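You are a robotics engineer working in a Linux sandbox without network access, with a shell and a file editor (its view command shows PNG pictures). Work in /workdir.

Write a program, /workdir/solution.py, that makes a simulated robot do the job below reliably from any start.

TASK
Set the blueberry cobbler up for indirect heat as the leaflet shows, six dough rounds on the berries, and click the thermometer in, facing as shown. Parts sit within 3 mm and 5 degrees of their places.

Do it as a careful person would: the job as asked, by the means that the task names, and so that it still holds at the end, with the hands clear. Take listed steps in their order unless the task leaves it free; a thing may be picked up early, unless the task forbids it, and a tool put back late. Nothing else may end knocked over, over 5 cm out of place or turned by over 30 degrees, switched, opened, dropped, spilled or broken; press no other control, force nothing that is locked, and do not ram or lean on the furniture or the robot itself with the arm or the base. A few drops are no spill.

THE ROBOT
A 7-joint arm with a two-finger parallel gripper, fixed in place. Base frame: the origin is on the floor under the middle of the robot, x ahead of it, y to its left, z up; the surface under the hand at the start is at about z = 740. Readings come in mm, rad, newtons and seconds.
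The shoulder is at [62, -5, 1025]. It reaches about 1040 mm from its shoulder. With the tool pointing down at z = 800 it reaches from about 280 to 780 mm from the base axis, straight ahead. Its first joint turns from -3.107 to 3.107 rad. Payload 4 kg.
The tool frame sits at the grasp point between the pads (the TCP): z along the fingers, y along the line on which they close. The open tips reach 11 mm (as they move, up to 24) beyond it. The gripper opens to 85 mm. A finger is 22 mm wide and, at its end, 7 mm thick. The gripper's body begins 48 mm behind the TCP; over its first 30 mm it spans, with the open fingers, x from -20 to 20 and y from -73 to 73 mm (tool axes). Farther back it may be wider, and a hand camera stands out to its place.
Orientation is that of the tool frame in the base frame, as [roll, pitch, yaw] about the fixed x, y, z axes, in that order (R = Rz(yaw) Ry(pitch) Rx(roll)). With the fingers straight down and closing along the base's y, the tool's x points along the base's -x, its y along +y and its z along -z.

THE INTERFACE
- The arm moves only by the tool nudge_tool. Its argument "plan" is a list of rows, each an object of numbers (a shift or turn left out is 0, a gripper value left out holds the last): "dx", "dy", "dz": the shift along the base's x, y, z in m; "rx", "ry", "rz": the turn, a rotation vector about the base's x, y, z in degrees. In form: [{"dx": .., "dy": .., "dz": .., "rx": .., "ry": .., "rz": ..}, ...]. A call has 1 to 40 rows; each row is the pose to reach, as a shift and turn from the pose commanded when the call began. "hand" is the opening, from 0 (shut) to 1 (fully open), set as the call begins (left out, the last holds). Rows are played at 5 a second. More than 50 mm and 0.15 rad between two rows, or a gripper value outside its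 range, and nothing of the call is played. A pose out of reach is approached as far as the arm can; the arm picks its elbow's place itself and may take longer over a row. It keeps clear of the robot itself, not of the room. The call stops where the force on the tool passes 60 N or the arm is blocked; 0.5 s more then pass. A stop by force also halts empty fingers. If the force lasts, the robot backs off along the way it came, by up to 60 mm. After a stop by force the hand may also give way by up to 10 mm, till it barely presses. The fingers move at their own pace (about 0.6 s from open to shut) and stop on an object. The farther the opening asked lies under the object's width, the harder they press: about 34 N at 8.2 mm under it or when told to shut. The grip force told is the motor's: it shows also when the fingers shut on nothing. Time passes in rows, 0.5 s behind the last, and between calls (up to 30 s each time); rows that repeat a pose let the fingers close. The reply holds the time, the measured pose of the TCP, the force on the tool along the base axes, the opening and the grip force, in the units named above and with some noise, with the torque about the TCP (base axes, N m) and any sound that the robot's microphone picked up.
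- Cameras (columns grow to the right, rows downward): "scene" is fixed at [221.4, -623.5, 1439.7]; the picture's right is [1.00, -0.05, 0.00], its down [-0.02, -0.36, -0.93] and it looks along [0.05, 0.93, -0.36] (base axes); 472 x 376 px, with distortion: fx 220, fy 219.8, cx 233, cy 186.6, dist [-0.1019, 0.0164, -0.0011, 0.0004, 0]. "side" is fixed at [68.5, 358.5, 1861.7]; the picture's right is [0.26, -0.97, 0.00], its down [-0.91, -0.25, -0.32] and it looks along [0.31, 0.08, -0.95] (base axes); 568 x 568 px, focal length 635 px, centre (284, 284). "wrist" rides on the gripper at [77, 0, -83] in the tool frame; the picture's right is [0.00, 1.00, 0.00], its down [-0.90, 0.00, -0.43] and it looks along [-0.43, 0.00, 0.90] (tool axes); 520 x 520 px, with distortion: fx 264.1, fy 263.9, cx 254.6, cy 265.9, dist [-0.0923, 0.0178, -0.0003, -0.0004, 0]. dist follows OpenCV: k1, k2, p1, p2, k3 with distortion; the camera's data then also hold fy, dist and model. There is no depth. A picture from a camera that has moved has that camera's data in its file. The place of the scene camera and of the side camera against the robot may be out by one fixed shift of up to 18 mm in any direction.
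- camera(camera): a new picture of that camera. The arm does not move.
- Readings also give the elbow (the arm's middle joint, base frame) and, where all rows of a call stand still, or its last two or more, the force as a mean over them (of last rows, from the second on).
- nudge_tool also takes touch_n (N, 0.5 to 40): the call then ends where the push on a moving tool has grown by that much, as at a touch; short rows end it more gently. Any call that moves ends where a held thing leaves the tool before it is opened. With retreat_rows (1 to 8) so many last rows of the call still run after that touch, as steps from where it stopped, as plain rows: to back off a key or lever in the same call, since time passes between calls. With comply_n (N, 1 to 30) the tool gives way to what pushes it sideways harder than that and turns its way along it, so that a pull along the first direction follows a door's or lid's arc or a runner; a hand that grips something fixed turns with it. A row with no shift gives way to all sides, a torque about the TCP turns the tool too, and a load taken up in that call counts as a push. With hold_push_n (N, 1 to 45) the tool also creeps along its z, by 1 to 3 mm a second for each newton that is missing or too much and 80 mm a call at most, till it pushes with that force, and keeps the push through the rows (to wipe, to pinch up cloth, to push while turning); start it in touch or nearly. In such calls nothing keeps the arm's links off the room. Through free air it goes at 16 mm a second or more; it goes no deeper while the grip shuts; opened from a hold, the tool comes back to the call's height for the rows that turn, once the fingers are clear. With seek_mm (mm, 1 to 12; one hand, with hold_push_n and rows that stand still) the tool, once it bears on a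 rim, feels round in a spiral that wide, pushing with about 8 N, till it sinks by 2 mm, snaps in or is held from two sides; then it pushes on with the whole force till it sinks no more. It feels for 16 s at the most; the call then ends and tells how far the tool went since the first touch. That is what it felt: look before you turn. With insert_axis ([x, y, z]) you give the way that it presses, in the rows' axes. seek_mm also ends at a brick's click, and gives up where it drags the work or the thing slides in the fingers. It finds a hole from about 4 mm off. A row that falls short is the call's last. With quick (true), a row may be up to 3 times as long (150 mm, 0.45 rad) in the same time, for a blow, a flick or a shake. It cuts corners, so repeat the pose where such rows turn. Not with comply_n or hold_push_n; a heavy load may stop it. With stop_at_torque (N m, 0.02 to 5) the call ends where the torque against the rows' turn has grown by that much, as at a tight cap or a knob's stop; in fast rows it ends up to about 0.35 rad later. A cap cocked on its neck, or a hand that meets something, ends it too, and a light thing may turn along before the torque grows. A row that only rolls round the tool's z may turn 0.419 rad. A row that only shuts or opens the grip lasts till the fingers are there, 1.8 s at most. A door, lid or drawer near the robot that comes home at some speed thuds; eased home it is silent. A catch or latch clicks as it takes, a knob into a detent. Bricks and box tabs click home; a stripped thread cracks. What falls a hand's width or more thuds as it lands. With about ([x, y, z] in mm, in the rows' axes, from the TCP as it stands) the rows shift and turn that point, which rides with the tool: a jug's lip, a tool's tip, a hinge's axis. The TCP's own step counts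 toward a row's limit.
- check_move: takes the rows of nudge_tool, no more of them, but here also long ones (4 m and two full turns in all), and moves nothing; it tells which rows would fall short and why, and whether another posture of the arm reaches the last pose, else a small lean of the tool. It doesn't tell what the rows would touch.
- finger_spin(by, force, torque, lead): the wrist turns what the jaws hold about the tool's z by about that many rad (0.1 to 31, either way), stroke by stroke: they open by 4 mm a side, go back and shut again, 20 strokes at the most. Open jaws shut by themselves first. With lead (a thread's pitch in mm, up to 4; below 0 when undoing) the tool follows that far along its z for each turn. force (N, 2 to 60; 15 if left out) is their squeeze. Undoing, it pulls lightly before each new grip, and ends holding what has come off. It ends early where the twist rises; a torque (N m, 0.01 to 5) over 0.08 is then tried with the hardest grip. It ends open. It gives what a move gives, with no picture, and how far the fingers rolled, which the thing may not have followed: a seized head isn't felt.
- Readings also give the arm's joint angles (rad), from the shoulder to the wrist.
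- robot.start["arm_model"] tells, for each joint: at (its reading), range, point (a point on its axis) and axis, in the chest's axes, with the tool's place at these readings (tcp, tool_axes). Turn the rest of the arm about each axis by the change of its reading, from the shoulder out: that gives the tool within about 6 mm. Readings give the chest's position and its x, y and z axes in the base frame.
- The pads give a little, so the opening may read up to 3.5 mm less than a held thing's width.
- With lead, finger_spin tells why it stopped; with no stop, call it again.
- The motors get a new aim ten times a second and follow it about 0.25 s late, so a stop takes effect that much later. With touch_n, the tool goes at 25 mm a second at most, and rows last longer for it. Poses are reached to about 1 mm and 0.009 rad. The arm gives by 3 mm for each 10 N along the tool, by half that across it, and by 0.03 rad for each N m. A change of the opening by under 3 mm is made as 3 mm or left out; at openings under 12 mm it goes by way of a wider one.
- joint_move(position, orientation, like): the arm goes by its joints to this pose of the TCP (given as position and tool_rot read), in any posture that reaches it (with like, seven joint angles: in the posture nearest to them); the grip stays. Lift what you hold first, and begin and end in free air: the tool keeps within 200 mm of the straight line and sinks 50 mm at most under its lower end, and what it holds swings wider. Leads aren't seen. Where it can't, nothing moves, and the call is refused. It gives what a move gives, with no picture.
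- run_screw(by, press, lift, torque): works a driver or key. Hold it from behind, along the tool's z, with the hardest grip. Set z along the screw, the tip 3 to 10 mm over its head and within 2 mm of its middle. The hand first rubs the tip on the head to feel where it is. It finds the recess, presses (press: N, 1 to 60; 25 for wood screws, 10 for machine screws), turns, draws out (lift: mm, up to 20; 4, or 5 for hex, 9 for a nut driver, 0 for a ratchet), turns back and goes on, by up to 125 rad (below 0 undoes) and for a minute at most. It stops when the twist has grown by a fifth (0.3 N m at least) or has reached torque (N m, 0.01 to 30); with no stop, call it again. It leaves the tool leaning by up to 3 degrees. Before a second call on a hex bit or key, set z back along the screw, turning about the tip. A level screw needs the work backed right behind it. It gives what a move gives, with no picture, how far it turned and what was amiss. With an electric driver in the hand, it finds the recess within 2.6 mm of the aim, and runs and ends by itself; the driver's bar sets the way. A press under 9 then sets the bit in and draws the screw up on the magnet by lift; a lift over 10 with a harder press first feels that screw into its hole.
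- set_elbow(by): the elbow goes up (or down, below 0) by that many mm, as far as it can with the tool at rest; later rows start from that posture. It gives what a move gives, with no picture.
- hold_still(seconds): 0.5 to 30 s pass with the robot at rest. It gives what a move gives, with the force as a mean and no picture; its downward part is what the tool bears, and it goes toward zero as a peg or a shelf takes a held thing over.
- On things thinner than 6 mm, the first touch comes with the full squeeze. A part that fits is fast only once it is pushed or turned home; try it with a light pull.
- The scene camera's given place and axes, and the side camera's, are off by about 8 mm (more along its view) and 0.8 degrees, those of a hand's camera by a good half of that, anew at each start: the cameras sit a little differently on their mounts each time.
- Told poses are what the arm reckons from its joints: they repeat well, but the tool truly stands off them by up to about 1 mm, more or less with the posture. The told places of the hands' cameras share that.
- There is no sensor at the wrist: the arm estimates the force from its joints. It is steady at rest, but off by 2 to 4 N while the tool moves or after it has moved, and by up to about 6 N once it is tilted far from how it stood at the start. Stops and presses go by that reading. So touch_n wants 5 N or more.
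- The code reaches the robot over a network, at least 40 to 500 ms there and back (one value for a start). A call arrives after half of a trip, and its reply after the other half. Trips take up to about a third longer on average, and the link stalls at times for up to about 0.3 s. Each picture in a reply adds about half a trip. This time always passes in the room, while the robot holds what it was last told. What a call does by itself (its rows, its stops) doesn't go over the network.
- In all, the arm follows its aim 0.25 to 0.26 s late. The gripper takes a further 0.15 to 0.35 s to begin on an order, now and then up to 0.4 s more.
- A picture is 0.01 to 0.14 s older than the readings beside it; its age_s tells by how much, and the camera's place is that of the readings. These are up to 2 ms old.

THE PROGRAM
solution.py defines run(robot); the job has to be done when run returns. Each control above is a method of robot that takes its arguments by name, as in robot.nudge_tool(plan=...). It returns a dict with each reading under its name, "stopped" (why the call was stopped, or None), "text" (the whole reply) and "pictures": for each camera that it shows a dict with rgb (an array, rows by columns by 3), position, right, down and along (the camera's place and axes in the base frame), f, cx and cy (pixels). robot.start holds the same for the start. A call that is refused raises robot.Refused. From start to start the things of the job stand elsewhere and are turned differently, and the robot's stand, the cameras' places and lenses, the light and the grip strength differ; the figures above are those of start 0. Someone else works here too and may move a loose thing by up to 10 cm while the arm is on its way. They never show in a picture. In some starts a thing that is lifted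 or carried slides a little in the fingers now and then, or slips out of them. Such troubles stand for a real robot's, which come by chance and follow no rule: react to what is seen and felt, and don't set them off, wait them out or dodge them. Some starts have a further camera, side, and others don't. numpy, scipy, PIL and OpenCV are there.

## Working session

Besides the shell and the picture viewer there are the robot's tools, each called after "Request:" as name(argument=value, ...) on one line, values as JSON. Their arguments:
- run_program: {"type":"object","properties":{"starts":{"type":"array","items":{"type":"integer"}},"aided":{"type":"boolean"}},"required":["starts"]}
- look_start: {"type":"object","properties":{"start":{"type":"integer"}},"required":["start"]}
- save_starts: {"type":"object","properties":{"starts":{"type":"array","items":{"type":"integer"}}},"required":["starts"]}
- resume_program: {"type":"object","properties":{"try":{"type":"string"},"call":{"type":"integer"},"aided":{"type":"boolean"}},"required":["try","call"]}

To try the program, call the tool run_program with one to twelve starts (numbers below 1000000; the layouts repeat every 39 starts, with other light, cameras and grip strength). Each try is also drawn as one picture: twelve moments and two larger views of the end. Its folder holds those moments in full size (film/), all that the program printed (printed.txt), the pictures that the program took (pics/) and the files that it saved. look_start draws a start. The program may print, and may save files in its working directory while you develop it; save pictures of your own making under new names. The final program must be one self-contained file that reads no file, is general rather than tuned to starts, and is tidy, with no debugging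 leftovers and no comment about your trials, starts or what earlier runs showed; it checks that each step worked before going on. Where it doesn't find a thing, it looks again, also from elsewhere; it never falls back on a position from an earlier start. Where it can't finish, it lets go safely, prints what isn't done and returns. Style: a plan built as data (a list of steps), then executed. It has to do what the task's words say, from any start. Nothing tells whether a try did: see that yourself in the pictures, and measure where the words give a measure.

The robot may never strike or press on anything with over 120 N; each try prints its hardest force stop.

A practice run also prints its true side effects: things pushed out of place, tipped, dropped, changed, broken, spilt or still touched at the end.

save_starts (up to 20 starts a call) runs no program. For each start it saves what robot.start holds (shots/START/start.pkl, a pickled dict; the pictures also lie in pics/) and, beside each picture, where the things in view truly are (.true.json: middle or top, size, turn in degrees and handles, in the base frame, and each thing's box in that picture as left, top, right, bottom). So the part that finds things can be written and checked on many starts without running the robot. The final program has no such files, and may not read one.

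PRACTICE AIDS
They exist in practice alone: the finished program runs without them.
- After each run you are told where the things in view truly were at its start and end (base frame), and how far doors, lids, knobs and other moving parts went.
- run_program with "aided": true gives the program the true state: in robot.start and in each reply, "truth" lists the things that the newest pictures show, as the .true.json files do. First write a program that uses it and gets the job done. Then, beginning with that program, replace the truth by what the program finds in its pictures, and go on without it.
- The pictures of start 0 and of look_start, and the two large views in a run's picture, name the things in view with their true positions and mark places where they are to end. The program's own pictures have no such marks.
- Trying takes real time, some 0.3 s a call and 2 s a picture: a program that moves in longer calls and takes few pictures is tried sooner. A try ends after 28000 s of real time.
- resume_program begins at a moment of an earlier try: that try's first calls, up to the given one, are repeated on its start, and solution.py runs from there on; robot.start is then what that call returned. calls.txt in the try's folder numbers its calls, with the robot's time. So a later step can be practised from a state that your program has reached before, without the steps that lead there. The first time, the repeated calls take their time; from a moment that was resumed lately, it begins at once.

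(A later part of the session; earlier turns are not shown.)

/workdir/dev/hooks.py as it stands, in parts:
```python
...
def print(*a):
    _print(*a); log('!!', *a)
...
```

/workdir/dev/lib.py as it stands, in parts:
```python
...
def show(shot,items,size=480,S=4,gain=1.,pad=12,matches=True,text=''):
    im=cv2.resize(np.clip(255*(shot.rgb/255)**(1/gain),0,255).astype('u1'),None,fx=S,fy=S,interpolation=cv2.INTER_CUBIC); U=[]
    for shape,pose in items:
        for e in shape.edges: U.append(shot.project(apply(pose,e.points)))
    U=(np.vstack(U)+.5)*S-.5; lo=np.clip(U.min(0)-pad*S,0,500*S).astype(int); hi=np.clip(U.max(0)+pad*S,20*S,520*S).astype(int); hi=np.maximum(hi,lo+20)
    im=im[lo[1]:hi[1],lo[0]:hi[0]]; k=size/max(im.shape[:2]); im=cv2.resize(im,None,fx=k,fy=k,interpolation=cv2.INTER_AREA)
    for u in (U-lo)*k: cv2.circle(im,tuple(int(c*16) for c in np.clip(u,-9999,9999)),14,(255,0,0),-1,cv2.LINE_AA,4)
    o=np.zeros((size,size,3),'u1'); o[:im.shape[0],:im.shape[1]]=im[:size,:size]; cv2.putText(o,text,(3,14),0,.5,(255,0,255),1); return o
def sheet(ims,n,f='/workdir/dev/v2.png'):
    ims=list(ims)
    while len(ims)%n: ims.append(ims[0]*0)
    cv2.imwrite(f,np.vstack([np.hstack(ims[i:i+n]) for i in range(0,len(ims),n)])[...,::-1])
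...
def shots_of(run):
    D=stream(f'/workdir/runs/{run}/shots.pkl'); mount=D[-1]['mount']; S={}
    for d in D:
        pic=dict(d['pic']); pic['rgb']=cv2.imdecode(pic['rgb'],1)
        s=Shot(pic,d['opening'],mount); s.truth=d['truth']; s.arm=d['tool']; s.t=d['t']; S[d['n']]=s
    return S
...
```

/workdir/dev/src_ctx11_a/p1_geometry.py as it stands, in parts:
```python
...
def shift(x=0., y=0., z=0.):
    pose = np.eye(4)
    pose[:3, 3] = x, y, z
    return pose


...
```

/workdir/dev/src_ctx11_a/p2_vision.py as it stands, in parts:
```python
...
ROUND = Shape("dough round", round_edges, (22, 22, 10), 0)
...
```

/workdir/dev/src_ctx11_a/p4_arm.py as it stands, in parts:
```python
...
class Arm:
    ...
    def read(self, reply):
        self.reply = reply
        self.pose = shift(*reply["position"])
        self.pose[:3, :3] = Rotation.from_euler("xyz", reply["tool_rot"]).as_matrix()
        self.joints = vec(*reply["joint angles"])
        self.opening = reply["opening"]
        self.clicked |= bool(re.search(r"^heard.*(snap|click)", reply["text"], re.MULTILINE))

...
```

```bash
cd /workdir; cat src/p6_looking.py; cat src/p5_parts.py; cat dev/lib.py
```

```text
# ---------------------------------------------------------------------------------------------------- looking about

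TABLE_HEIGHT = 740.
# What to look for, in this order: how many, the support that counts, and whether the job needs them by then. The dial
# and a round are of one size, so those that show beyond doubt come first.
WANTED = [(LEAFLET_PART, 1, None, False), (SHIELD_PART, 1, None, True), (DISH_PART, 1, None, True),
          (TRIVET_PART, 1, None, True), (THERMOMETER_PART, 1, .87, False), (ROUND_PART, 6, .68, False),
          (THERMOMETER_PART, 1, None, True), (ROUND_PART, 6, None, True), (BLOCK_PART, 1, None, False),
          (BOARD_PART, 1, None, False)]
# Views of the grate, as spin and slant; spots to look at, along the grate and away from the robot.
GRATE_VIEWS = (-100, 0), (-50, 25), (0, 0), (45, -20), (95, 0)
FIRST_SPOTS = (300, -10), (0, -150), (-280, -110)
ALL_SPOTS = (-360, 40), (-330, -200), (0, -220), (330, -200), (360, 110), (0, 0)


class OutOfView(Trouble):
    pass


def raised(tool, lift):
    inward = unit((SHOULDER - place(tool)) * (1, 1, 0))
    return max((shift(*lift * (UP + k * inward)) @ tool for k in (0, .5, 1)), key=lambda pose: min(ease(pose), 0))


class Bench:
    """What is known of the table, and the moves of the empty hand that find it out."""

    def __init__(self, robot):
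        self.arm = Arm(robot)
        self.table = TABLE_HEIGHT
        self.things, self.walls = [], []
        self.grate, self.area = None, np.zeros((0, 2))
        self.askews = cycle((0, 20, -20))

    def all_of(self, part):
        return [thing for thing in self.things if thing.part is part]

    def solids(self, but=None):
        fixed = [slab(2000, 2000, self.table - 50, self.table), slab(60, 60, 0, SHOULDER[2] + 70, 60, at=SHOULDER[:2])]
        return fixed + self.walls + [solid for thing in self.things if thing is not but for solid in thing.solids()]

    def front(self):
        """The grate's pose, turned so that y points away from the robot."""
        away = self.grate.pose[:3, 1] @ (place(self.grate.pose) - SHOULDER) > 0
        return self.grate.pose @ turn("z", 0 if away else 180)

    def room(self, tools):
        return clearances(swept(tools, hand_points(round(self.arm.opening))), self.solids()).min()

    def travel(self, goal):
        start = self.arm.pose
        needed = min(30, self.room([start]) - 3, self.room([goal]) - 3)
        length, angle = gap(start, goal)
        if length < 130 and angle < 20 and self.room([blend(start, goal, k / 8) for k in range(8)]) > needed:
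            return self.arm.go(goal)
        for lift in (0, 60, 130, 200):
            first, last = raised(start, lift), raised(goal, lift)
            joints = joints_for(first) if lift else self.arm.joints
            if self.room([tool_at(q) for q in np.linspace(joints, joints_for(last), 24)]) > needed:
                break
        if lift:
            self.arm.go(first)
        self.arm.swing(last)
        if lift:
            self.arm.go(goal)

    def view(self, target, height, spin=0., slant=0., aside=0.):
        """A shot of the target, from as nearly straight above as the arm and the room allow."""
        azimuth = bearing(target)
        sideways = turn("z", azimuth)[:3, 1]
        outwards = 0, 6, -6, 12, -12, 18, -18, 24, -24, 30, 36, 42
        for higher, outward, more in product((0, 35, 70, 120), outwards, (0, 35, -35)):
            tool = turn(sideways, -outward) @ hand(azimuth + spin + more, 10 + slant)
            sight = (tool @ turn("y", -10))[:3, 2]
            tool[:3, 3] = target - (height + higher) * sight + aside * sideways - apply(tool, place(CAMERA))
            if ease(tool) > .03 and self.room([tool]) > 25:
                self.travel(tool)
                return self.arm.shoot()
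        raise OutOfView("there is no way to look there")

    def views(self, spots, height):
        shots = []
        for target in apply(self.front(), [(*spot, 0) for spot in spots]):
            with suppress(OutOfView):
                shots.append(self.view(target, height))
        return shots

    def close_views(self, target, height, stereo):
        """One shot of the target, or two from side by side. Where there is no room above it, they are taken aslant."""
        for middle in 0, 50, -50, 100, -100, 170, -170:
            with suppress(OutOfView):
                return [self.view(target, height + .8 * abs(middle), aside=middle + aside)
                        for aside in ((-60, 60) if stereo else (0,))]
        raise OutOfView("there is no way to look there")

    def sight(self, thing, shots, guess):
        """Fits a thing from a guess; one that seems to lie flat on something is fitted as lying flat."""
        shape = thing.part.shape
        on_grate = shape.name in (SHIELD.name, TRIVET.name) and guess[2, 3] > self.table + 10
        sides = [AS_IT_IS, UPSIDE_DOWN] if thing.fallen else [AS_IT_IS]
        if on_grate:
            loose = best_fit(shape, shots, [guess @ shift(x, y) for x, y in product((0, -7, 7), repeat=2)], LOOSE)
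        elif shape is THERMOMETER:
            loose = fit_thermometer(shots, guess)
        elif shape is LEAFLET:
            return fit(shape, shots, guess, vec(30, 30, 3, 1, 1, 10), 10.)
        elif shape is ROUND:
            loose = fit_round(shots, guess, sides)
            unmoved = thing.pose is not None and gap(loose.pose, thing.pose)[0] < 6
            if not (unmoved or any(is_dough(shot, loose.pose) for shot in shots)):
                loose = loose._replace(support=.68 * loose.support)
        else:
            loose = fit(shape, shots, guess, LOOSE)
        drop = min(self.table + vec(*thing.part.levels) - loose.pose[2, 3], key=abs)
        pose, side = loose.pose, UPSIDE_DOWN if tilt(loose.pose) > 90 else AS_IT_IS
        if abs(drop) < 4 and tilt(pose @ side) < (9 if thing.small else 3):
            lying = shift(z=drop) @ level(pose) @ side @ turn("y", -1 if shape is THERMOMETER else 0)
            if on_grate and shape is TRIVET:
                flat = fit(TRIVET_FRAME, shots, lying, FLAT, 4.5)
            elif shape is ROUND:
                flat = best_fit(shape, shots, [lying @ side for side in sides], FLAT * NO_SPIN, 3.)
            else:
                flat = fit(shape, shots, lying, FLAT, 3.)
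            if flat.support > loose.support - (.15 if shape is ROUND else .1):
                pose = flat.pose
        if shape is ROUND and thing.fallen:
            pose = true_side_up(shots, pose, thing.pose)
        return loose._replace(pose=pose)

    def seek(self, thing, shots, centre, radius, sure=None):
        """The poses within `radius` of `centre` at which the shots seem to show a thing, the likeliest first. A thing
        that was seen before and now doesn't show well as lying flat may have fallen."""
        part, foot, close = thing.part, vec(*centre[:2], self.table), radius < 200
        apart, most_doubt = (19, 4) if close or thing.pose is None else (30, 10)
        others = [other for other in self.things if other is not thing and other.part is not BOARD_PART
                  and (thing.small or not other.small)]

        def vacant(pose):
            return not any(other.small and gap(other.pose, pose)[0] < apart for other in others)

        def sighted(guesses, least, handicap=0.):
            found = [self.sight(thing, best_pair(shots, part.afar, guess), guess) for guess in filter(vacant, guesses)]
            dev_seek(thing, found)  #dev
            return [(support - handicap, pose) for pose, support, doubt in found
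                    if support > least and doubt < most_doubt and vacant(pose)]

        guesses = [] if thing.pose is None else [thing.pose]
        for height in part.levels[:1] if thing.pose is None else part.levels:
            taken = [other.footprint() for other in others if abs(other.pose[2, 3] - self.table - height) < 12]
            guesses += search(part.afar, shots, shift(*foot + height * UP), radius, 7 if thing.fallen else 3, taken)
        if part is THERMOMETER_PART:
            guesses += [face @ shift(z=-7) for shot in shots for face in plain_discs(shot, 21.3, self.table + 19)
                        if np.linalg.norm((place(face) - centre)[:2]) < radius]
        sightings = sighted(guesses, sure or part.sure)
        if thing.pose is not None and all(thing.fallen and support < .8 for support, _ in sightings):
            if part is ROUND_PART:
                heights = range(22, 123, 10) if close else [22]
                sightings += sighted(tumbled_rounds(shots, foot, radius, heights), .68, .05)
            elif close and not thing.small:
                sightings += sighted(tumbled(part.shape, shots, foot, radius), part.sure + .05, .05)
        poses = []
        for _, pose in sorted(sightings, key=itemgetter(0), reverse=True):
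            if all(gap(pose, better)[0] > 60 for better in poses):
                poses.append(pose)
        return poses

    def whereabouts(self, thing):
        """Poses to look for a thing at: where it was, then where it seems to be from higher up and from all over."""
        yield thing.pose
        for spots in [apply(inverse(self.front()), place(thing.pose))[:2]], ALL_SPOTS:
            yield from self.seek(thing, self.views(spots, 340), place(self.grate.pose), 600)[:4]

    def look_closely(self, thing, guess):
        """Measures a thing from close above a guess, and returns the shots if it is there."""
        for _ in range(3):
            stereo = thing.small or tilt(guess) > 6
            shots = self.close_views(Thing(thing.part, guess).top(), 190 if thing.small else 250, stereo)
            poses = self.seek(thing, shots, place(guess), 110)
            if not poses:
                break
            thing.pose = poses[0]
            self.fence_off()
            if gap(thing.pose, guess)[0] < 30 and (stereo or tilt(thing.pose) < 6):
                return shots
            guess = thing.pose
        return None

    def locate(self, thing):
        """Finds a thing, measures it from close above, and returns those shots."""
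        for guess in self.whereabouts(thing):
            with suppress(OutOfView):
                shots = self.look_closely(thing, guess)
                if shots:
                    return shots
        raise Trouble(f"the {thing.name} isn't to be found")

    def find_grate(self):
        """Looks out over the table in one direction after another, and returns the shots."""
        start = bearing(place(self.arm.pose))
        foot = vec(*SHOULDER[:2], self.table)
        shots = []
        for azimuth in sorted(range(-75, 76, 30), key=lambda azimuth: abs(azimuth - .65 * start)):
            ahead, tool = turn("z", azimuth)[:3, 0], hand(azimuth, 25)
            tool[:3, 3] = foot + 480 * ahead + 500 * UP - apply(tool, place(CAMERA))
            self.travel(tool)
            shot = self.arm.shoot()
            shots.append(shot)
            guesses = search(GRATE, [shot], shift(*foot + 620 * ahead), 350, 3)
            best = best_fit(GRATE, [shot], guesses, vec(30, 30, 10, 1, 1, 15))
            log("far view", azimuth, best.support)  #dev
            if best.support > .8 and shot.shows(shot.project(apply(best.pose, GRATE.edges[0].points))).mean() > .8:
                self.grate = Thing(GRATE_PART, level(best.pose))
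                self.things = [self.grate]
                return shots
        raise Trouble("the grate isn't to be found")

    def survey(self):
        """Finds the grate, how the camera sits on the hand, and all the other things."""
        self.arm.mount, self.things, self.walls = None, [], []
        askew = next(self.askews)
        shots = self.find_grate()
        close = [self.view(self.grate.top(), 315, spin + askew, slant) for spin, slant in GRATE_VIEWS]
        shots += close + self.views(FIRST_SPOTS, 420)
        self.arm.mount = find_mount(shots)
        for shot in shots:
            shot.seat(self.arm.mount)
        grate = fit_grate(GRATE, close, vec(*place(self.grate.pose)[:2], TABLE_HEIGHT), 60, LEVEL)
        if grate.support < GRATE_PART.sure + .15:
            raise Trouble("the grate doesn't show clearly")
        ends = [level(grate.pose) @ spin for spin in self.grate.spins()]
        sockets = [fit(SOCKET, close, end @ shift(*SOCKET_PLACE), vec(1, 1, .1, .01, .01, .01), 3.).support
                   for end in ends]
        log("grate", place(grate.pose), yaw(grate.pose), grate.support, sockets, len(shots))  #dev
        if max(sockets) < min(sockets) + .25:
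            raise Trouble("the grate's socket doesn't show clearly")
        self.grate.pose = ends[np.argmax(sockets)]
        self.table = self.grate.pose[2, 3]
        self.find_parts(shots)
        self.fence_off()

    def find_parts(self, shots):
        """Finds the things round the grate. Where a needed one doesn't show, it looks from more places."""
        further = [ALL_SPOTS]
        for part, count, sure, needed in WANTED:
            region = (apply(self.front(), (0, 170, 0)), 200) if part is LEAFLET_PART else (place(self.grate.pose), 600)
            while len(self.all_of(part)) < count:
                thing = Thing(part)
                poses = self.seek(thing, shots, *region, sure)
                if poses:
                    thing.pose = thing.home = poses[0]
                    self.things.append(thing)
                    dev_truth("found", thing)  #dev
                elif not needed:
                    break
                elif further:
                    shots = shots + self.views(further.pop(), 320)
                else:
                    raise Trouble(f"a {thing.name} isn't to be found")

    def fence_off(self):
        """The table is known to reach wherever things have lain; what stands beyond that to the sides isn't known."""
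        points = np.vstack([self.area, *[surface(thing.solids(), 30)[:, :2] for thing in self.things]])
        self.area = cv2.convexHull(points.astype(np.float32))[:, 0]
        along = (self.area - place(self.grate.pose)[:2]) @ self.grate.pose[:2, 0]
        ends = along.min() - 270, along.max() + 270
        self.walls = posed(self.grate.pose, [slab(200, 600, 0, 330, at=(x, 0)) for x in ends])


# ---------------------------------------------------------------------------------------------------- parts and grips

# `tool` is the tool's pose in the part's frame. The fingers come in at the opening `enter`, are told to go to `shut`,
# then read within `reads`, and let go at `leave`.
Grip = namedtuple("Grip", "tool enter shut reads leave cost")
LEANS = (0, 12, -12, 24, 35, 45)
UPRIGHT = turn("y", 90)


def pads(orientation, spot, width, ahead=0.):
    """The tool with its fingertips, `width` apart, at `spot`, and then moved `ahead` along their ends."""
    return shift(*spot) @ orientation @ shift(x=ahead, z=-fingertip(width))


def sine(angle):
    return np.sin(np.radians(angle))


SHIELD_GRIPS = [
    Grip(pads(hand(along + back, lean), (*wall, 5 + abs(sine(lean)) * (11 - 12 * abs(sine(lean)))), 3, 12 * sine(lean)),
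         25, 0, (1.5, 7), 25, cost + abs(lean) / 150)
    for wall, along, cost in (((0, -78.5), 0, 0), ((113.5, 0), 90, .3)) for back in (0, 180) for lean in LEANS]
TRIVET_GRIPS = [Grip(pads(hand(90, lean), (x, 0, 22), 48), 55, 30, (44, 51), 55, abs(lean) / 100 + abs(x) / 30)
                for x in (0, 22, -22, 44, -44, 66, -66) for lean in LEANS]
DISH_GRIPS = [
    Grip(pads(turn("x", 13) @ hand(towards, lean), (0, -60.3, 32.6 + 11 * abs(sine(lean))), 4),
         25, 0, (2, 12), 25, abs(lean) / 40)
    for towards in (0, 180) for lean in (0, 10, -10, 20)]
ROUND_GRIPS = [Grip(pads(hand(0, lean), (0, 0, 2), 42, 8 * sine(lean)),
                    enter, 41.5, (33, 46), 46.5, cost + abs(lean) / 100)
               for enter, cost in ((58, 0), (50, .3)) for lean in LEANS]
ROUND_GRIPS += [Grip(pads(hand(0, lean), (0, 0, 2), 42, ahead), 50, 41.5, (33, 46), 46.5, 1.)  # For tight corners.
                for lean, ahead in ((0, 6), (0, -6), (-24, -3), (55, 6.5))]
ROUND_GRIPS += [Grip(pads(hand(0), (0, 0, height), 42, ahead), 49, 41.5, (33, 46), 46.5, height / 2)  # Beside a wall.
                for height, ahead in ((5, 6), (5, -6), (7, 0))]
UNDERSIDE_GRIPS = [grip._replace(tool=UPSIDE_DOWN @ grip.tool, cost=grip.cost + 2) for grip in ROUND_GRIPS]
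STEEP_GRIPS = [Grip(pads(hand(0, lean), (0, 0, 0), 42) @ shift(z=past),
                    enter, 41.5, (33, 46), 50, cost + shallow + min(lean, 75) / 100)
               for enter, cost in ((58, 0), (50, .3)) for past, shallow in ((6, 0), (0, .5))
               for lean in range(25, 195, 13)]
EDGE_GRIPS = [Grip(pads(turn("y", -90) @ hand(towards), (past, 0, 0), 19), enter, 18, (12, 23), 30, cost + shallow)
              for enter, cost in ((36, 1.5), (29, 1.8)) for past, shallow in ((4, 0), (-6, .4))
              for towards in (90, -90)]
RIM_GRIPS = [Grip(pads(hand(towards, lean), (0, 0, max(-3.5, 11 * abs(sine(lean)) - 10)), 46, 7 * sine(lean)),
                  enter, 30, (42, 49), 58, cost + abs(lean) / 100 + abs(sine(towards)) / 4)
             for enter, cost in ((60, 0), (53, .3)) for towards in (0, 25, -25, 180, 155, -155, 45, -45, 135, -135)
             for lean in (*LEANS, 55, 65)]
COLLAR_GRIPS = [Grip(pads(hand(towards, lean), (37, 0, -3.5), 16, min(lean / 4, 6)),
                     enter, 0, (12, 18), 28, cost + lean / 100)
                for enter, cost in ((28, 1), (21, 1.4)) for towards in (0, 180) for lean in (0, 12, 24, 35)]
STANDING_GRIPS = [Grip(pads(hand(0, lean), (7, 0, 2.5), 46), opening, 30, (42, 49), opening, cost + narrow)
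                  for lean, cost in ((50, 0), (42, .2), (56, .2)) for opening, narrow in ((60, 0), (53, .2))]
FACE_GRIPS = [Grip(inverse(UPRIGHT) @ pads(hand(towards, lean), (0, 0, 7), 14), 34, 0, (11, 18), 34, abs(lean) / 60)
              for towards in (90, -90) for lean in (0, 12, -12, 24, 35)]

# How a held part may slip: from one of the `guesses` on, with a `freedom` as in `fit`. A slip is made up for once a
# shift or turn passes its `notice`; those without one vanish as the part is set down.
Slipping = namedtuple("Slipping", "shape guesses freedom notice")
NEVER = np.inf
WALL_SLIPS = [shift(x=-6), shift(x=6), shift(z=6), *[turn("y", angle) for angle in range(-40, 41, 4) if angle]]
SAGS = [turn("x", angle) for angle in (-18, -12, -6, 6, 12, 18)]
DIAL_SLIPS = [*[shift(**{axis: by}) for axis in "xz" for by in (-5, 5)],
              *[turn("y", pitch) @ turn("z", spin) for pitch in range(-30, 31, 10) for spin in range(-21, 22, 7)]]
SHIELD_SLIPPING = Slipping(SHIELD, WALL_SLIPS, vec(3, .5, 3, 5, 5, .5), vec(2.7, NEVER, 4.5, NEVER, 3, NEVER))
TRIVET_SLIPPING = SHIELD_SLIPPING._replace(shape=HELD_TRIVET)
DISH_SLIPPING = SHIELD_SLIPPING._replace(shape=DISH, guesses=WALL_SLIPS + SAGS)
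DIAL_SLIPPING = Slipping(HELD_THERMOMETER, DIAL_SLIPS, vec(2, .5, 2, 1, 3, 3), vec(2.7, NEVER, 2.7, NEVER, 3.5, 2.5))

# `afar` is the shape to search for and `sure` the support that counts as seen. `levels` are the heights over the
# table at which the part may lie flat; the last is the one in the stack.
Part = namedtuple("Part", "shape afar sure levels solids grips slipping", defaults=((), None))

GRATE_PART = Part(GRATE, GRATE, .5, (0,), [
    slab(146, 96, 0, GRATE_TOP), slab(10.5, 10.5, 0, SOCKET_TOP, 10.5, at=SOCKET_PLACE[:2]),
    *[slab(14, 14, 0, 26, at=(x - 14, y)) for x in (-110, 110) for y in (-75, 75)]])
SHIELD_PART = Part(SHIELD, SHIELD, .7, (0, 17.4), [slab(115, 80, 0, 3, 10), slab(115, 80, 0, 20, 10, 3)],
                   SHIELD_GRIPS, SHIELD_SLIPPING)
TRIVET_PART = Part(TRIVET, TRIVET, .7, (0, 21.2), [slab(109.5, 74.5, 0, 30)], TRIVET_GRIPS, TRIVET_SLIPPING)
DISH_PART = Part(DISH, DISH, .48, (0, 51.2), [
    slab(88, 59, 0, 34, 20), slab(94, 65.5, 0, 50.5, 24, 5.7), *[slab(15, 28, 42, 50, at=(x, 0)) for x in (-112, 112)]],
    DISH_GRIPS, DISH_SLIPPING)
ROUND_PART = Part(ROUND, ROUND_FROM_AFAR, .5, (10, 18, 27.4, 38, 115.2, 95.2), [slab(22, 22, -10, 10, 22)], ROUND_GRIPS)
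THERMOMETER_PART = Part(THERMOMETER, DIAL, .62, (7.7, 15.7, 25.1), [
    slab(23, 23, -7.5, 7.5, 23), slab(16, 4, -4, 4, at=(39, 0)), slab(3, 8, -7.5, 7.5, at=(37, 0))],
    RIM_GRIPS + COLLAR_GRIPS, DIAL_SLIPPING)
BOARD_PART = Part(BOARD, BOARD, .45, (0,), [slab(115, 65, 0, 8)])
BLOCK_PART = Part(BLOCK, BLOCK, .85, (0,), [slab(30, 30, 0, 22)])
LEAFLET_PART = Part(LEAFLET, LEAFLET_FOOT, .7, (2,), [
    Solid(turn("x", 63) @ shift(0, 149, -20), vec(214, 152, 22), 0, 0), slab(214, 60, 0, 140, at=(0, 135))])


class Thing:
    """A part on the table. `home` is where it was found, `spot` its place on the grate once its turn has come.
    `droop` is how far its edge may sink unseen while it is carried."""

    def __init__(self, part, pose=None):
        self.part, self.pose, self.home, self.spot = part, pose, None, None
        self.fallen = False
        self.name = part.shape.name
        self.small = min(part.shape.size[:2]) < 30
        self.droop = 0 if self.small else 20

    def solids(self):
        return posed(self.pose, self.part.solids)

    def top(self):
        return apply(self.pose, (0, 0, self.part.shape.size[2]))

    def footprint(self):
        return self.pose, self.part.afar.size

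    def steep(self):
        """Whether the thing leans so far that it has to be laid flat before it can be put in its place."""
        return tilt(self.pose) > (STEEP if self.small else 6)

    def spins(self):
        """The turns that leave the thing looking the same."""
        return [turn("z", angle) for angle in np.arange(0, 360, self.part.shape.symmetry or 7.5)]

    def turned_like(self, other):
        """Of the poses that leave the thing looking the same, the one nearest to the other pose."""
        return min((self.pose @ spin for spin in self.spins()), key=lambda pose: gap(pose, other)[1])
import pickle,glob,sys,time,os
exec(''.join(open(f).read() for f in sorted(glob.glob('/workdir/src/p[12]*.py'))))
np.set_printoptions(precision=2,suppress=True,linewidth=200)
def oldmount(x): return twist(np.r_[x[:3],np.degrees(x[3:]/100)])
def dataset(f,mount=None):
    d=pickle.load(open(f,'rb')); S={k:Shot(v['pic'],85.2,mount) for k,v in d.items()}; T={}
    for v in d.values():
        for t in v['truth']: T[(t['name'],tuple(t['centre']))]=t
    return S,list(T.values())
FILES=sorted(glob.glob('/workdir/runs/01[45]_*/data.pkl'))
def tr(T,n): return [t for t in T if n in t['name']]
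def tpose(t,z=740): return shift(*t['centre'][:2],z)@turn('z',t['yaw'])
def show(shot,items,size=480,S=4,gain=1.,pad=12,matches=True,text=''):
    im=cv2.resize(np.clip(255*(shot.rgb/255)**(1/gain),0,255).astype('u1'),None,fx=S,fy=S,interpolation=cv2.INTER_CUBIC); U=[]
    for shape,pose in items:
        for e in shape.edges: U.append(shot.project(apply(pose,e.points)))
    U=(np.vstack(U)+.5)*S-.5; lo=np.clip(U.min(0)-pad*S,0,500*S).astype(int); hi=np.clip(U.max(0)+pad*S,20*S,520*S).astype(int); hi=np.maximum(hi,lo+20)
    im=im[lo[1]:hi[1],lo[0]:hi[0]]; k=size/max(im.shape[:2]); im=cv2.resize(im,None,fx=k,fy=k,interpolation=cv2.INTER_AREA)
    for u in (U-lo)*k: cv2.circle(im,tuple(int(c*16) for c in np.clip(u,-9999,9999)),14,(255,0,0),-1,cv2.LINE_AA,4)
    o=np.zeros((size,size,3),'u1'); o[:im.shape[0],:im.shape[1]]=im[:size,:size]; cv2.putText(o,text,(3,14),0,.5,(255,0,255),1); return o
def sheet(ims,n,f='/workdir/dev/v2.png'):
    ims=list(ims)
    while len(ims)%n: ims.append(ims[0]*0)
    cv2.imwrite(f,np.vstack([np.hstack(ims[i:i+n]) for i in range(0,len(ims),n)])[...,::-1])
_M={}
def calibrated(f):
    p='/workdir/dev/mounts.pkl'; M=pickle.load(open(p,'rb')) if os.path.exists(p) else {}
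    if f not in M:
        S,T=dataset(f); M[f]=find_mount([s for k,s in S.items() if k[0] in 'gz' or k in ('s0','s1','s2','start')]); pickle.dump(M,open(p,'wb'))
    return dataset(f,M[f])
def stream(f):
    out=[]; f=open(f,'rb')
    while True:
        try: out.append(pickle.load(f))
        except EOFError: return out
def shots_of(run):
    D=stream(f'/workdir/runs/{run}/shots.pkl'); mount=D[-1]['mount']; S={}
    for d in D:
        pic=dict(d['pic']); pic['rgb']=cv2.imdecode(pic['rgb'],1)
        s=Shot(pic,d['opening'],mount); s.truth=d['truth']; s.arm=d['tool']; s.t=d['t']; S[d['n']]=s
    return S
SHAPES={s.name:s for s in (GRATE,SHIELD,TRIVET,DISH,ROUND,THERMOMETER)}
def terr(shot,name,pose):
    key={'heat shield':'shield','dough round':'round','grate':'baking'}.get(name,name)
    mid=apply(pose,{'thermometer':(15.5,0,0),'grate':(0,0,17),'dough round':(0,0,0)}.get(name,(0,0,SHAPES[name].size[2]/2)))
    L=[t for t in shot.truth if key in t['name']]
    if not L: return None
    t=min(L,key=lambda t:np.linalg.norm(mid-t['centre']))
    return np.r_[mid-t['centre'], 0 if name=='dough round' else wrap(2*(yaw(pose)-t['yaw']))/2, tilt(pose), t['tilt']].round(1)
```

```bash
cd /workdir; sed -n 280,368p src/p7_job.py; cat src/p8_plan.py; grep -n "def fit_round" -A60 src/p2_vision.py | head -150
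```

```text
            log("  #%d down" % DEV["n"], seen.support, slide)  #dev
            if seen.support < .35 or abs(slide) < 2:
                break
            self.hold = self.hold._replace(offset=inverse(self.arm.pose) @ seen.pose)
            self.arm.follow([shift(z=6) @ self.arm.pose], 40)

    def release(self):
        (thing, grip, _, offset, *_), self.hold = self.hold, None
        thing.pose = self.arm.pose @ offset
        self.arm.set_opening(max(grip.leave, self.arm.opening + 3))
        clear = backed(self.arm.pose, 25)
        self.arm.go(clear, raised(clear, 35), speed=100)

    def put(self, goal):
        self.carry(shift(z=20 + self.hold.thing.droop) @ self.first_touch(goal) @ self.hold.offset)
        self.lower(goal)
        self.release()

    def free_places(self, thing):
        """Poses for a small thing on free parts of the table, those first where it can best be taken again."""
        solids = self.solids(thing)
        centre = vec(*place(self.grate.pose)[:2], self.table + thing.part.levels[0])
        spots = [centre + (x, y, 0) for x in range(-560, 561, 35) for y in range(-560, 561, 35)]
        spots = [spot for spot in spots if cv2.pointPolygonTest(self.area, tuple(spot[:2]), True) > 35
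                 and clearances(spot, self.walls, 200.).min() > 160]
        spots.sort(key=lambda spot: abs(np.linalg.norm(spot - SHOULDER) - 650) / 20
                   - clearances(spot, solids[1:], 80.).min())
        angles, grip = ((range(-90, 91, 30), STANDING_GRIPS[0]) if thing.part is THERMOMETER_PART
                        else (range(0, 360, 30), STEEP_GRIPS[1]))
        poses = [shift(*spot) @ turn("z", bearing(spot) + angle) for spot in spots[:24] for angle in angles]
        body = surface(thing.part.solids, 12)
        poses = [pose for pose in poses if clearances(apply(pose, body), solids[1:]).min() > 10]
        return sorted(poses, key=lambda pose: risk(pose @ grip.tool, grip.enter, solids))

    def lay_aside(self, thing, shots):
        """Lays a thing that lies awkwardly flat on the table. A small one may be let go tipped up, to drop flat.
        A round that is upside down is stood on its edge, to be laid down the other way next."""
        grips, goals = thing.part.grips, [thing.home @ spin for spin in thing.spins()]
        if thing.part is THERMOMETER_PART:
            goals = tipped(thing, self.free_places(thing)[:14], (0, -12, -24))
        elif thing.part is ROUND_PART:
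            grips = STEEP_GRIPS + EDGE_GRIPS + UNDERSIDE_GRIPS
            goals = tipped(thing, self.free_places(thing)[:40], (0, 18, 36, 90, 100, 180))
        thing.fallen = True
        self.put(self.take(thing, shots, grips, goals))

    def let_go(self):
        """After trouble: puts back what is still held, or else sets it down where it is."""
        with suppress(*MISHAPS):
            if self.hold is not None:
                self.feel_hold()
                self.put(self.hold.origin)
        with suppress(Trouble):
            if self.hold is not None:
                self.arm.follow([shift(z=self.table + 5 - self.hold.thing.pose[2, 3]) @ self.arm.pose], 40, touch_n=8)
                self.release()

    # ------------------------------------------------------------------------------------------------ the stack

    def places_of(self, thing):
        """Where a thing belongs: going by the grate, and going by the part that bears it."""
        by_grate = self.grate.pose @ shift(*STACK + (*thing.spot, thing.part.levels[-1]))
        if thing.name not in BEARERS:
            return by_grate, by_grate
        bearer, = self.all_of(BEARERS[thing.name])
        by_bearer = level(bearer.turned_like(by_grate)) @ shift(*thing.spot)
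        by_bearer[2, 3] = by_grate[2, 3]
        return by_grate, blend(by_grate, by_bearer, .75 if bearer.part is TRIVET_PART else 1)

    def inspect(self):
        """Measures the grate and what is on top of it from straight above, and returns the things that are seen."""
        stacked = [thing for thing in self.things
                   if thing.spot is not None and gap(thing.pose, self.places_of(thing)[0])[0] < 30]
        covers = [(thing.pose, (92, 64, 50)) for thing in stacked if thing.part is DISH_PART]
        centre = apply(self.grate.pose, STACK + GRATE_TOP * UP)
        shot = self.view(centre, 300, wrap(yaw(self.front()) + 90 - bearing(centre)))
        frame = GRATE._replace(edges=GRATE.edges[:1]) if stacked else GRATE
        grate = fit(frame, [shot], self.grate.pose, FLAT, 5., covers)
        log("  grate", grate.support, gap(grate.pose, self.grate.pose))  #dev
        if grate.support < GRATE_PART.sure:
            grate = fit_grate(frame, [shot], place(self.grate.pose), 120, FLAT)
            if grate.support < GRATE_PART.sure + .2:
                raise Trouble("the grate doesn't show clearly")
        before, self.grate.pose = self.grate.pose, level(Thing(GRATE_PART, grate.pose).turned_like(self.grate.pose))
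        if gap(before, self.grate.pose)[0] > 2.5:
            for thing in stacked:
                thing.pose = self.grate.pose @ inverse(before) @ thing.pose
        seen, highest = [], max((thing.part.levels[-1] for thing in stacked), default=0)
        for thing in stacked:


# ---------------------------------------------------------------------------------------------------- the plan

Step = namedtuple("Step", "aim action arguments", defaults=((),))
PLAN = [
    Step("finding the grate and the parts", Job.survey),
    Step("freeing the parts to be lifted", Job.clear_parts),
    Step("the heat shield on the grate", Job.stack, (SHIELD_PART,)),
    Step("the trivet in the shield", Job.stack, (TRIVET_PART,)),
    Step("the dish on the trivet", Job.stack, (DISH_PART,)),
    *[Step(f"the {row} {column} dough round", Job.stack, (ROUND_PART, (x, y)))
      for row, y in (("front", -28), ("back", 28)) for column, x in (("middle", 0), ("left", -56), ("right", 56))],
    Step("a look over the six rounds", Job.look_over),
    Step("the thermometer clicked in, facing the front", Job.click_in),
    Step("the last look over the cobbler", Job.look_over),
]
ATTEMPTS = 8


def carry_out(job, step):
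    """Tries a step till it works, and tells whether it did."""
    for _ in range(ATTEMPTS):
        try:
            step.action(job, *step.arguments)
            return True
        except MISHAPS as trouble:
            print(f"Trouble with {step.aim}: {trouble}.")
            if not isinstance(trouble, Trouble): log("!! BUG", __import__("traceback").format_exc())  #dev
            job.let_go()
    return False


def run(robot):
    job = Job(robot)
    plan = dev_start(job, PLAN)  #dev
    for number, step in enumerate(PLAN):
        if step not in plan: continue  #dev
        dev_step(job, step)  #dev
        if not carry_out(job, step):
            print("Not done: " + "; ".join(step.aim for step in PLAN[number:]) + ".")
            return
    dev_step(job, None)  #dev
    print("Done.")
384:def fit_round(shots, guess, sides):
385-    """Fits a round with one of these sides up. One that doesn't fit well at once may lean in any direction."""
386-    best = fit(ROUND, shots, guess, LOOSE * NO_SPIN)
387-    if not .4 < best.support < .9 or STEEP < tilt(guess) < 180 - STEEP:
388-        return best
389-    upright = shift(*place(best.pose)) @ turn("z", yaw(guess))
390-    leans = [upright, *(upright @ turn(turn("z", angle)[:3, 0], 20) for angle in range(0, 360, 45))]
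391-    other = best_fit(ROUND, shots, [lean @ side for lean in leans for side in sides], LOOSE * NO_SPIN, 4.)
392-    return other if other.support > best.support + .02 else best
393-
394-
395-def shows_underside(shots, pose):
396-    """Whether a round that lies flat is upside down: its underside is a little wider than its top."""
397-    wider = []
398-    for shot in shots:
399-        face = fit(ROUND_FACE, [shot], pose, FLAT * NO_SPIN, 3.).pose
400-        pixel = np.linalg.norm(shot.eye - place(face)) / shot.focal[0]
401-        matches = [match_edges(shot, edges, face, 2.5) for edges in ROUND_FACE.edges]
402-        wider += [-pixel * np.median(misses([m], face)[m.weight > .5])
403-                  for m in matches if m and (m.weight > .5).sum() > 6]
404-    return len(wider) > 1 and np.mean(wider) > .13
405-
406-
407-def true_side_up(shots, pose, before):
408-    """Which way up a fallen round is: told by its face where it lies flat, by how it was before where it stands."""
409-    upright = pose if tilt(pose) < 90 else pose @ UPSIDE_DOWN
410-    if tilt(upright) < 1:
411-        over = shows_underside(shots, upright)
412-    else:
413-        over = tilt(upright) > STEEP and upright[:3, 2] @ before[:3, 2] < 0
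414-    return upright @ UPSIDE_DOWN if over else upright
415-
416-
417-def tumbled(shape, shots, foot, radius):
418-    """Likely poses of a large part that has fallen and may lean on something, near a point on the table."""
419-    sightings = []
420-    for height, slope in product((15, 35, 55, 75), (0, 12, 24, 36)):
421-        for angle in np.linspace(0, 360, max(slope // 2, 1), endpoint=False):
422-            plane = shift(*foot + height * UP) @ turn(turn("z", angle)[:3, 0], slope)
423-            sightings += [fit(shape, shots, guess, LOOSE, 8.) for guess in search(shape, shots[:1], plane, radius, 1)]
424-    sightings.sort(key=attrgetter("support"), reverse=True)
425-    return [fit(shape, shots, sighting.pose, LOOSE, 12.).pose for sighting in sightings[:10]]
426-
427-
428-def tumbled_rounds(shots, foot, radius, heights):
429-    """Likely poses of a round that has fallen and may stand on its edge or lean on something."""
430-    poses = []
431-    for plane in (shift(*foot + height * UP) for height in heights):
432-        poses += [pose @ turn("y", angle) for pose in search(ROUND_ON_EDGE, shots, plane, radius, 8)
433-                  for angle in (60, 90, -60)]
434-        poses += search(ROUND_FROM_AFAR, shots, plane, radius, 8)
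435-    return [pose for pose in poses if any(is_dough(shot, pose) for shot in shots)]
436-
437-
438-def top_colours(shot, pose, height, radius):
439-    rings = [arc((0, 0, height), radius * share, "any", spacing=1.).points for share in (.25, .5, .75, 1)]
440-    return shot.colours(apply(pose, np.vstack(rings)))
441-
442-
443-def is_dough(shot, pose):
444-    """Whether the top is pale yellow, or as nearly so as it can look where the picture is burnt out."""
```

```bash
cd /workdir; cat > dev/t107.py <<'E'
exec(open('/workdir/dev/lib.py').read())
S=shots_of('060_start61')
ims=[]
for n in (50,51,52,53,56,57):
    s=S[n]
    pose=shift(375.8,535,760.5)
    ims.append(show(s,[(ROUND,pose)],size=400,pad=50,text=str(n)))
    print(n,[ (t['name'],t['centre'],t['tilt'],t.get('yaw')) for t in s.truth if 'round' in t['name'] and abs(t['centre'][0]-376)<10])
sheet(ims,3)
E
python3 dev/t107.py
```

```text
Traceback (most recent call last):
  File "/workdir/dev/t107.py", line 7, in <module>
    ims.append(show(s,[(ROUND,pose)],size=400,pad=50,text=str(n)))
               ~~~~^^^^^^^^^^^^^^^^^^^^^^^^^^^^^^^^^^^^^^^^^^^^^^
  File "<string>", line 16, in show
TypeError: 'function' object is not iterable
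```

```bash
cd /workdir; grep -n "ROUND" src/p2_vision.py | head -30; grep -n "def round_edges" -B2 -A28 src/p2_vision.py; cat dev/t92.py
```

```text
140:ROUND_BODY = np.vstack([arc((0, 0, z), radius, "dough").points for z, radius in ((-10, 21.3), (2, 22.6), (10, 20.5))])
145:    flat = unit(ROUND_BODY - eye) @ np.linalg.svd(eye[None])[2][1:].T
149:    points = np.stack([np.interp(np.linspace(0, run[-1], 61)[1:], run, values) for values in ROUND_BODY[ring].T], 1)
186:ROUND = Shape("dough round", round_edges, (22, 22, 10), 0)
187:ROUND_FROM_AFAR = ROUND._replace(edges=[arc((0, 0, 9.5), 21, "dough")])
188:ROUND_ON_EDGE = Shape("round on its edge", [outline(11, 22, 0, 5, "dough")], (11, 22, 0), 180)
189:ROUND_FACE = ROUND._replace(edges=[arc((0, 0, 10), 20.9, "dough", 0, (-np.inf, -.22), spacing=1.),
386:    best = fit(ROUND, shots, guess, LOOSE * NO_SPIN)
391:    other = best_fit(ROUND, shots, [lean @ side for lean in leans for side in sides], LOOSE * NO_SPIN, 4.)
399:        face = fit(ROUND_FACE, [shot], pose, FLAT * NO_SPIN, 3.).pose
401:        matches = [match_edges(shot, edges, face, 2.5) for edges in ROUND_FACE.edges]
432:        poses += [pose @ turn("y", angle) for pose in search(ROUND_ON_EDGE, shots, plane, radius, 8)
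434:        poses += search(ROUND_FROM_AFAR, shots, plane, radius, 8)
141-
142-
143:def round_edges(eye):
144-    """The edges that a dough round shows to the eye: its silhouette, and where a face meets the side."""
145-    flat = unit(ROUND_BODY - eye) @ np.linalg.svd(eye[None])[2][1:].T
146-    ring = cv2.convexHull(flat.astype(np.float32), returnPoints=False)[:, 0]
147-    ring = np.r_[ring, ring[0]]
148-    run = np.r_[0, np.cumsum(np.linalg.norm(np.diff(flat[ring], axis=0), axis=1))]
149-    points = np.stack([np.interp(np.linspace(0, run[-1], 61)[1:], run, values) for values in ROUND_BODY[ring].T], 1)
150-    edges = [Edges(points, unit(np.roll(points, 1, 0) - np.roll(points, -1, 0)), unit(points), "dough", 0, ALWAYS)]
151-    if abs(unit(eye)[2]) > .5:
152-        z, radius = (10, 19.95) if eye[2] > 0 else (-10, 20.65)
153-        edges.append(arc((0, 0, z), radius, "bright", 0, (.15, np.inf)))
154-    return edges
155-
156-
157-GRATE_TOP, SOCKET_TOP = 18., 34.
158-SOCKET_PLACE = vec(130.5, -78, SOCKET_TOP)
159-GRATE = Shape("grate", [
160-    outline(145.7, 95.9, 16.6, 0, "dark", 0, FROM_INSIDE),
161-    join(*[line((x, -62, 17.6), (x, 62, 17.6), "steel", 4.5, spacing=12.) for x in np.arange(-6, 7) * 20.1]),
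162-], (146, 96, 26), 180)
163-SOCKET = Shape("socket", [arc((0, 0, 0), 10.3, "any", spacing=1.5), arc((0, 0, -2.2), 3.3, "dark", spacing=.8)],
164-               (11, 11, 0), 0)
165-SHIELD = Shape("heat shield", [
166-    outline(112.2, 77.2, 19.6, 9, "warm", 0, FROM_INSIDE),
167-    outline(113.5, 78.5, 19.8, 10, "bright", 1.1),
168-], (115, 80, 20), 180)
169-TRIVET = Shape("trivet", [
170-    outline(107, 72, 25.2, 0, "any", 1.4),
171-    join(*[line((x, -66, 28.2), (x, 66, 28.2), "any", 1.3, spacing=8.) for x in np.arange(-4, 5) * 22]),
import cv2,numpy as np,sys
rows=[]
for spec in sys.argv[1:]:
    run,ns=spec.split(':'); ims=[]
    for n in ns.split(','):
        im=cv2.resize(cv2.imread(f'/workdir/runs/{run}/pics/{int(n):03d}_wrist.png'),(230,230),interpolation=cv2.INTER_AREA)
        cv2.putText(im,f'{run[-3:]}/{n}',(3,14),0,.5,(255,0,255),1); ims.append(im)
    rows.append(np.hstack(ims))
w=max(r.shape[1] for r in rows); rows=[np.pad(r,((0,4),(0,w-r.shape[1]),(0,0))) for r in rows]
if len(rows)>5:
    rows+= [rows[0]*0]*(len(rows)%2); h=len(rows)//2; rows=[np.hstack([a,a[:,:8]*0+255,b]) for a,b in zip(rows[:h],rows[h:])]
cv2.imwrite('/workdir/dev/v2.png',np.vstack(rows))
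```

```bash
cd /workdir; sed -i 's/for e in shape.edges: U.append(shot.project(apply(pose,e.points)))/for e in (shape.edges(apply(inverse(pose),shot.eye)) if callable(shape.edges) else shape.edges): U.append(shot.project(apply(pose,e.points)))/' dev/lib.py; python3 dev/t107.py
```

```text
50 [('dough round', [376.0, 535.0, 760.0], 140, 41.0)]
51 [('dough round', [376.0, 535.0, 760.0], 140, 41.0)]
52 [('dough round', [376.0, 535.0, 760.0], 140, 41.0)]
53 [('dough round', [376.0, 535.0, 760.0], 140, 41.0)]
56 [('dough round', [376.0, 535.0, 760.0], 140, 41.0)]
57 [('dough round', [376.0, 535.0, 760.0], 140, 41.0)]
```

View /workdir/dev/v2.png

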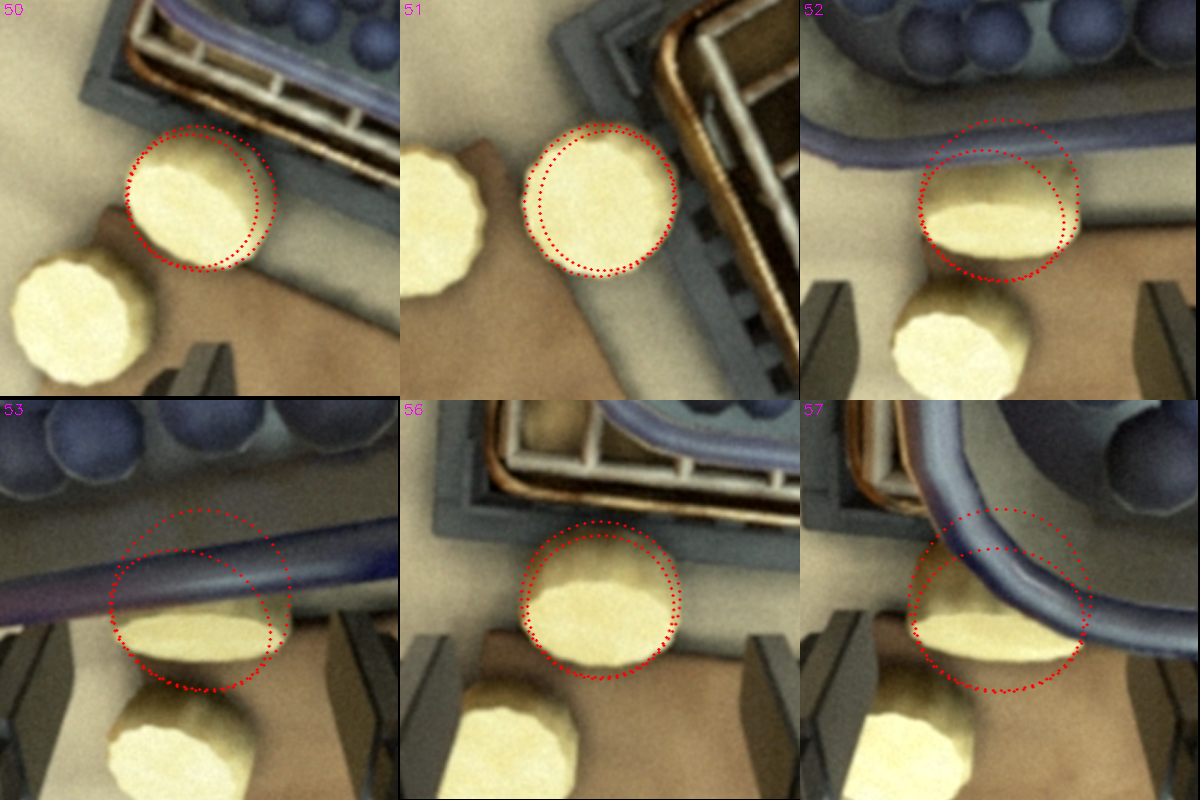

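```bash
cd /workdir; cat runs/060_start41/printed.txt | tail -20; grep -n "DROP\|^==\|!!\|inspect\|dish" runs/060_start41/log.txt | sed -n 1,200p | cut -c1-200 | tail -90; grep -n "STEEP =" src/*.py
```

```text
back left dough round: ough round isn't to be found
back left dough round: ough round isn't to be found
back left dough round: ough round isn't to be found
back left dough round: ough round isn't to be found
back left dough round: ough round isn't to be found
back left dough round: ough round isn't to be found
Not done: the back left dough round; the back right dough round; a look over the six rounds.
1:== finding the grate and the parts t 0.00
8:    seek dish (0.85 0.46 0.40)
9:  #9 found dish [315.6 121.5 739.9] tilt 0.0 err [ 0.6  0.5 -0.1] yaw 0.2 truetilt 0
31:== freeing the parts to be lifted t 45.20
32:== the heat shield on the grate t 45.20
47:== the trivet in the shield t 105.90
63:== the dish on the trivet t 146.80
64:    seek dish (0.98 0.98 0.46 0.40 0.37 0.32)
65:  #23 top dish [314.4 121.1 739.9] tilt 0.0 err [-0.6  0.1 -0.1] yaw 0.3 truetilt 0
67:  grip dish lean 13 (0.00 0.21)
68:  #24 there dish 105 0.76 (0.84 0.59)
69:  #24 near dish [314.4 121.1 739.9] tilt 0.0 err [-0.6  0.1 -0.1] yaw 0.3 truetilt 0
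70:  #25 there dish 77 0.63 (1.21 0.85)
77:  #28 sits dish (0 0) 0.93 miss 1.13 [-0.7  0.9] err [-1.4  0.2  1.4] yaw 0.2 truetilt 0
79:== the front middle dough round t 198.80
90:  DROP dough round 19 [ 15.2 -57.  135.2]
92:!! the front middle dough round the dough round isn't in the fingers
113:== the front left dough round t 306.10
124:  DROP dough round 16 [ -18.6 -100.2  135.2]
126:!! the front left dough round the dough round isn't in the fingers
161:== the front right dough round t 479.20
173:  DROP dough round 19 [ 34.1 -78.3 135.2]
175:!! the front right dough round the dough round isn't in the fingers
210:!! the front right dough round the dough round isn't in the fingers
229:== the back middle dough round t 737.70
244:== the back left dough round t 777.40
255:  DROP dough round 18 [-50.8 -23.2 135.2]
257:!! the back left dough round the dough round isn't in the fingers
271:!! the back left dough round the dough round isn't in the fingers
278:!! back left dough round: ough round isn't to be found
286:!! back left dough round: ough round isn't to be found
294:!! back left dough round: ough round isn't to be found
302:!! back left dough round: ough round isn't to be found
310:!! back left dough round: ough round isn't to be found
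318:!! back left dough round: ough round isn't to be found
320:!! Not done: the back left dough round; the back right dough round; a look over the six rounds.
src/p2_vision.py:220:STEEP = 40.
```

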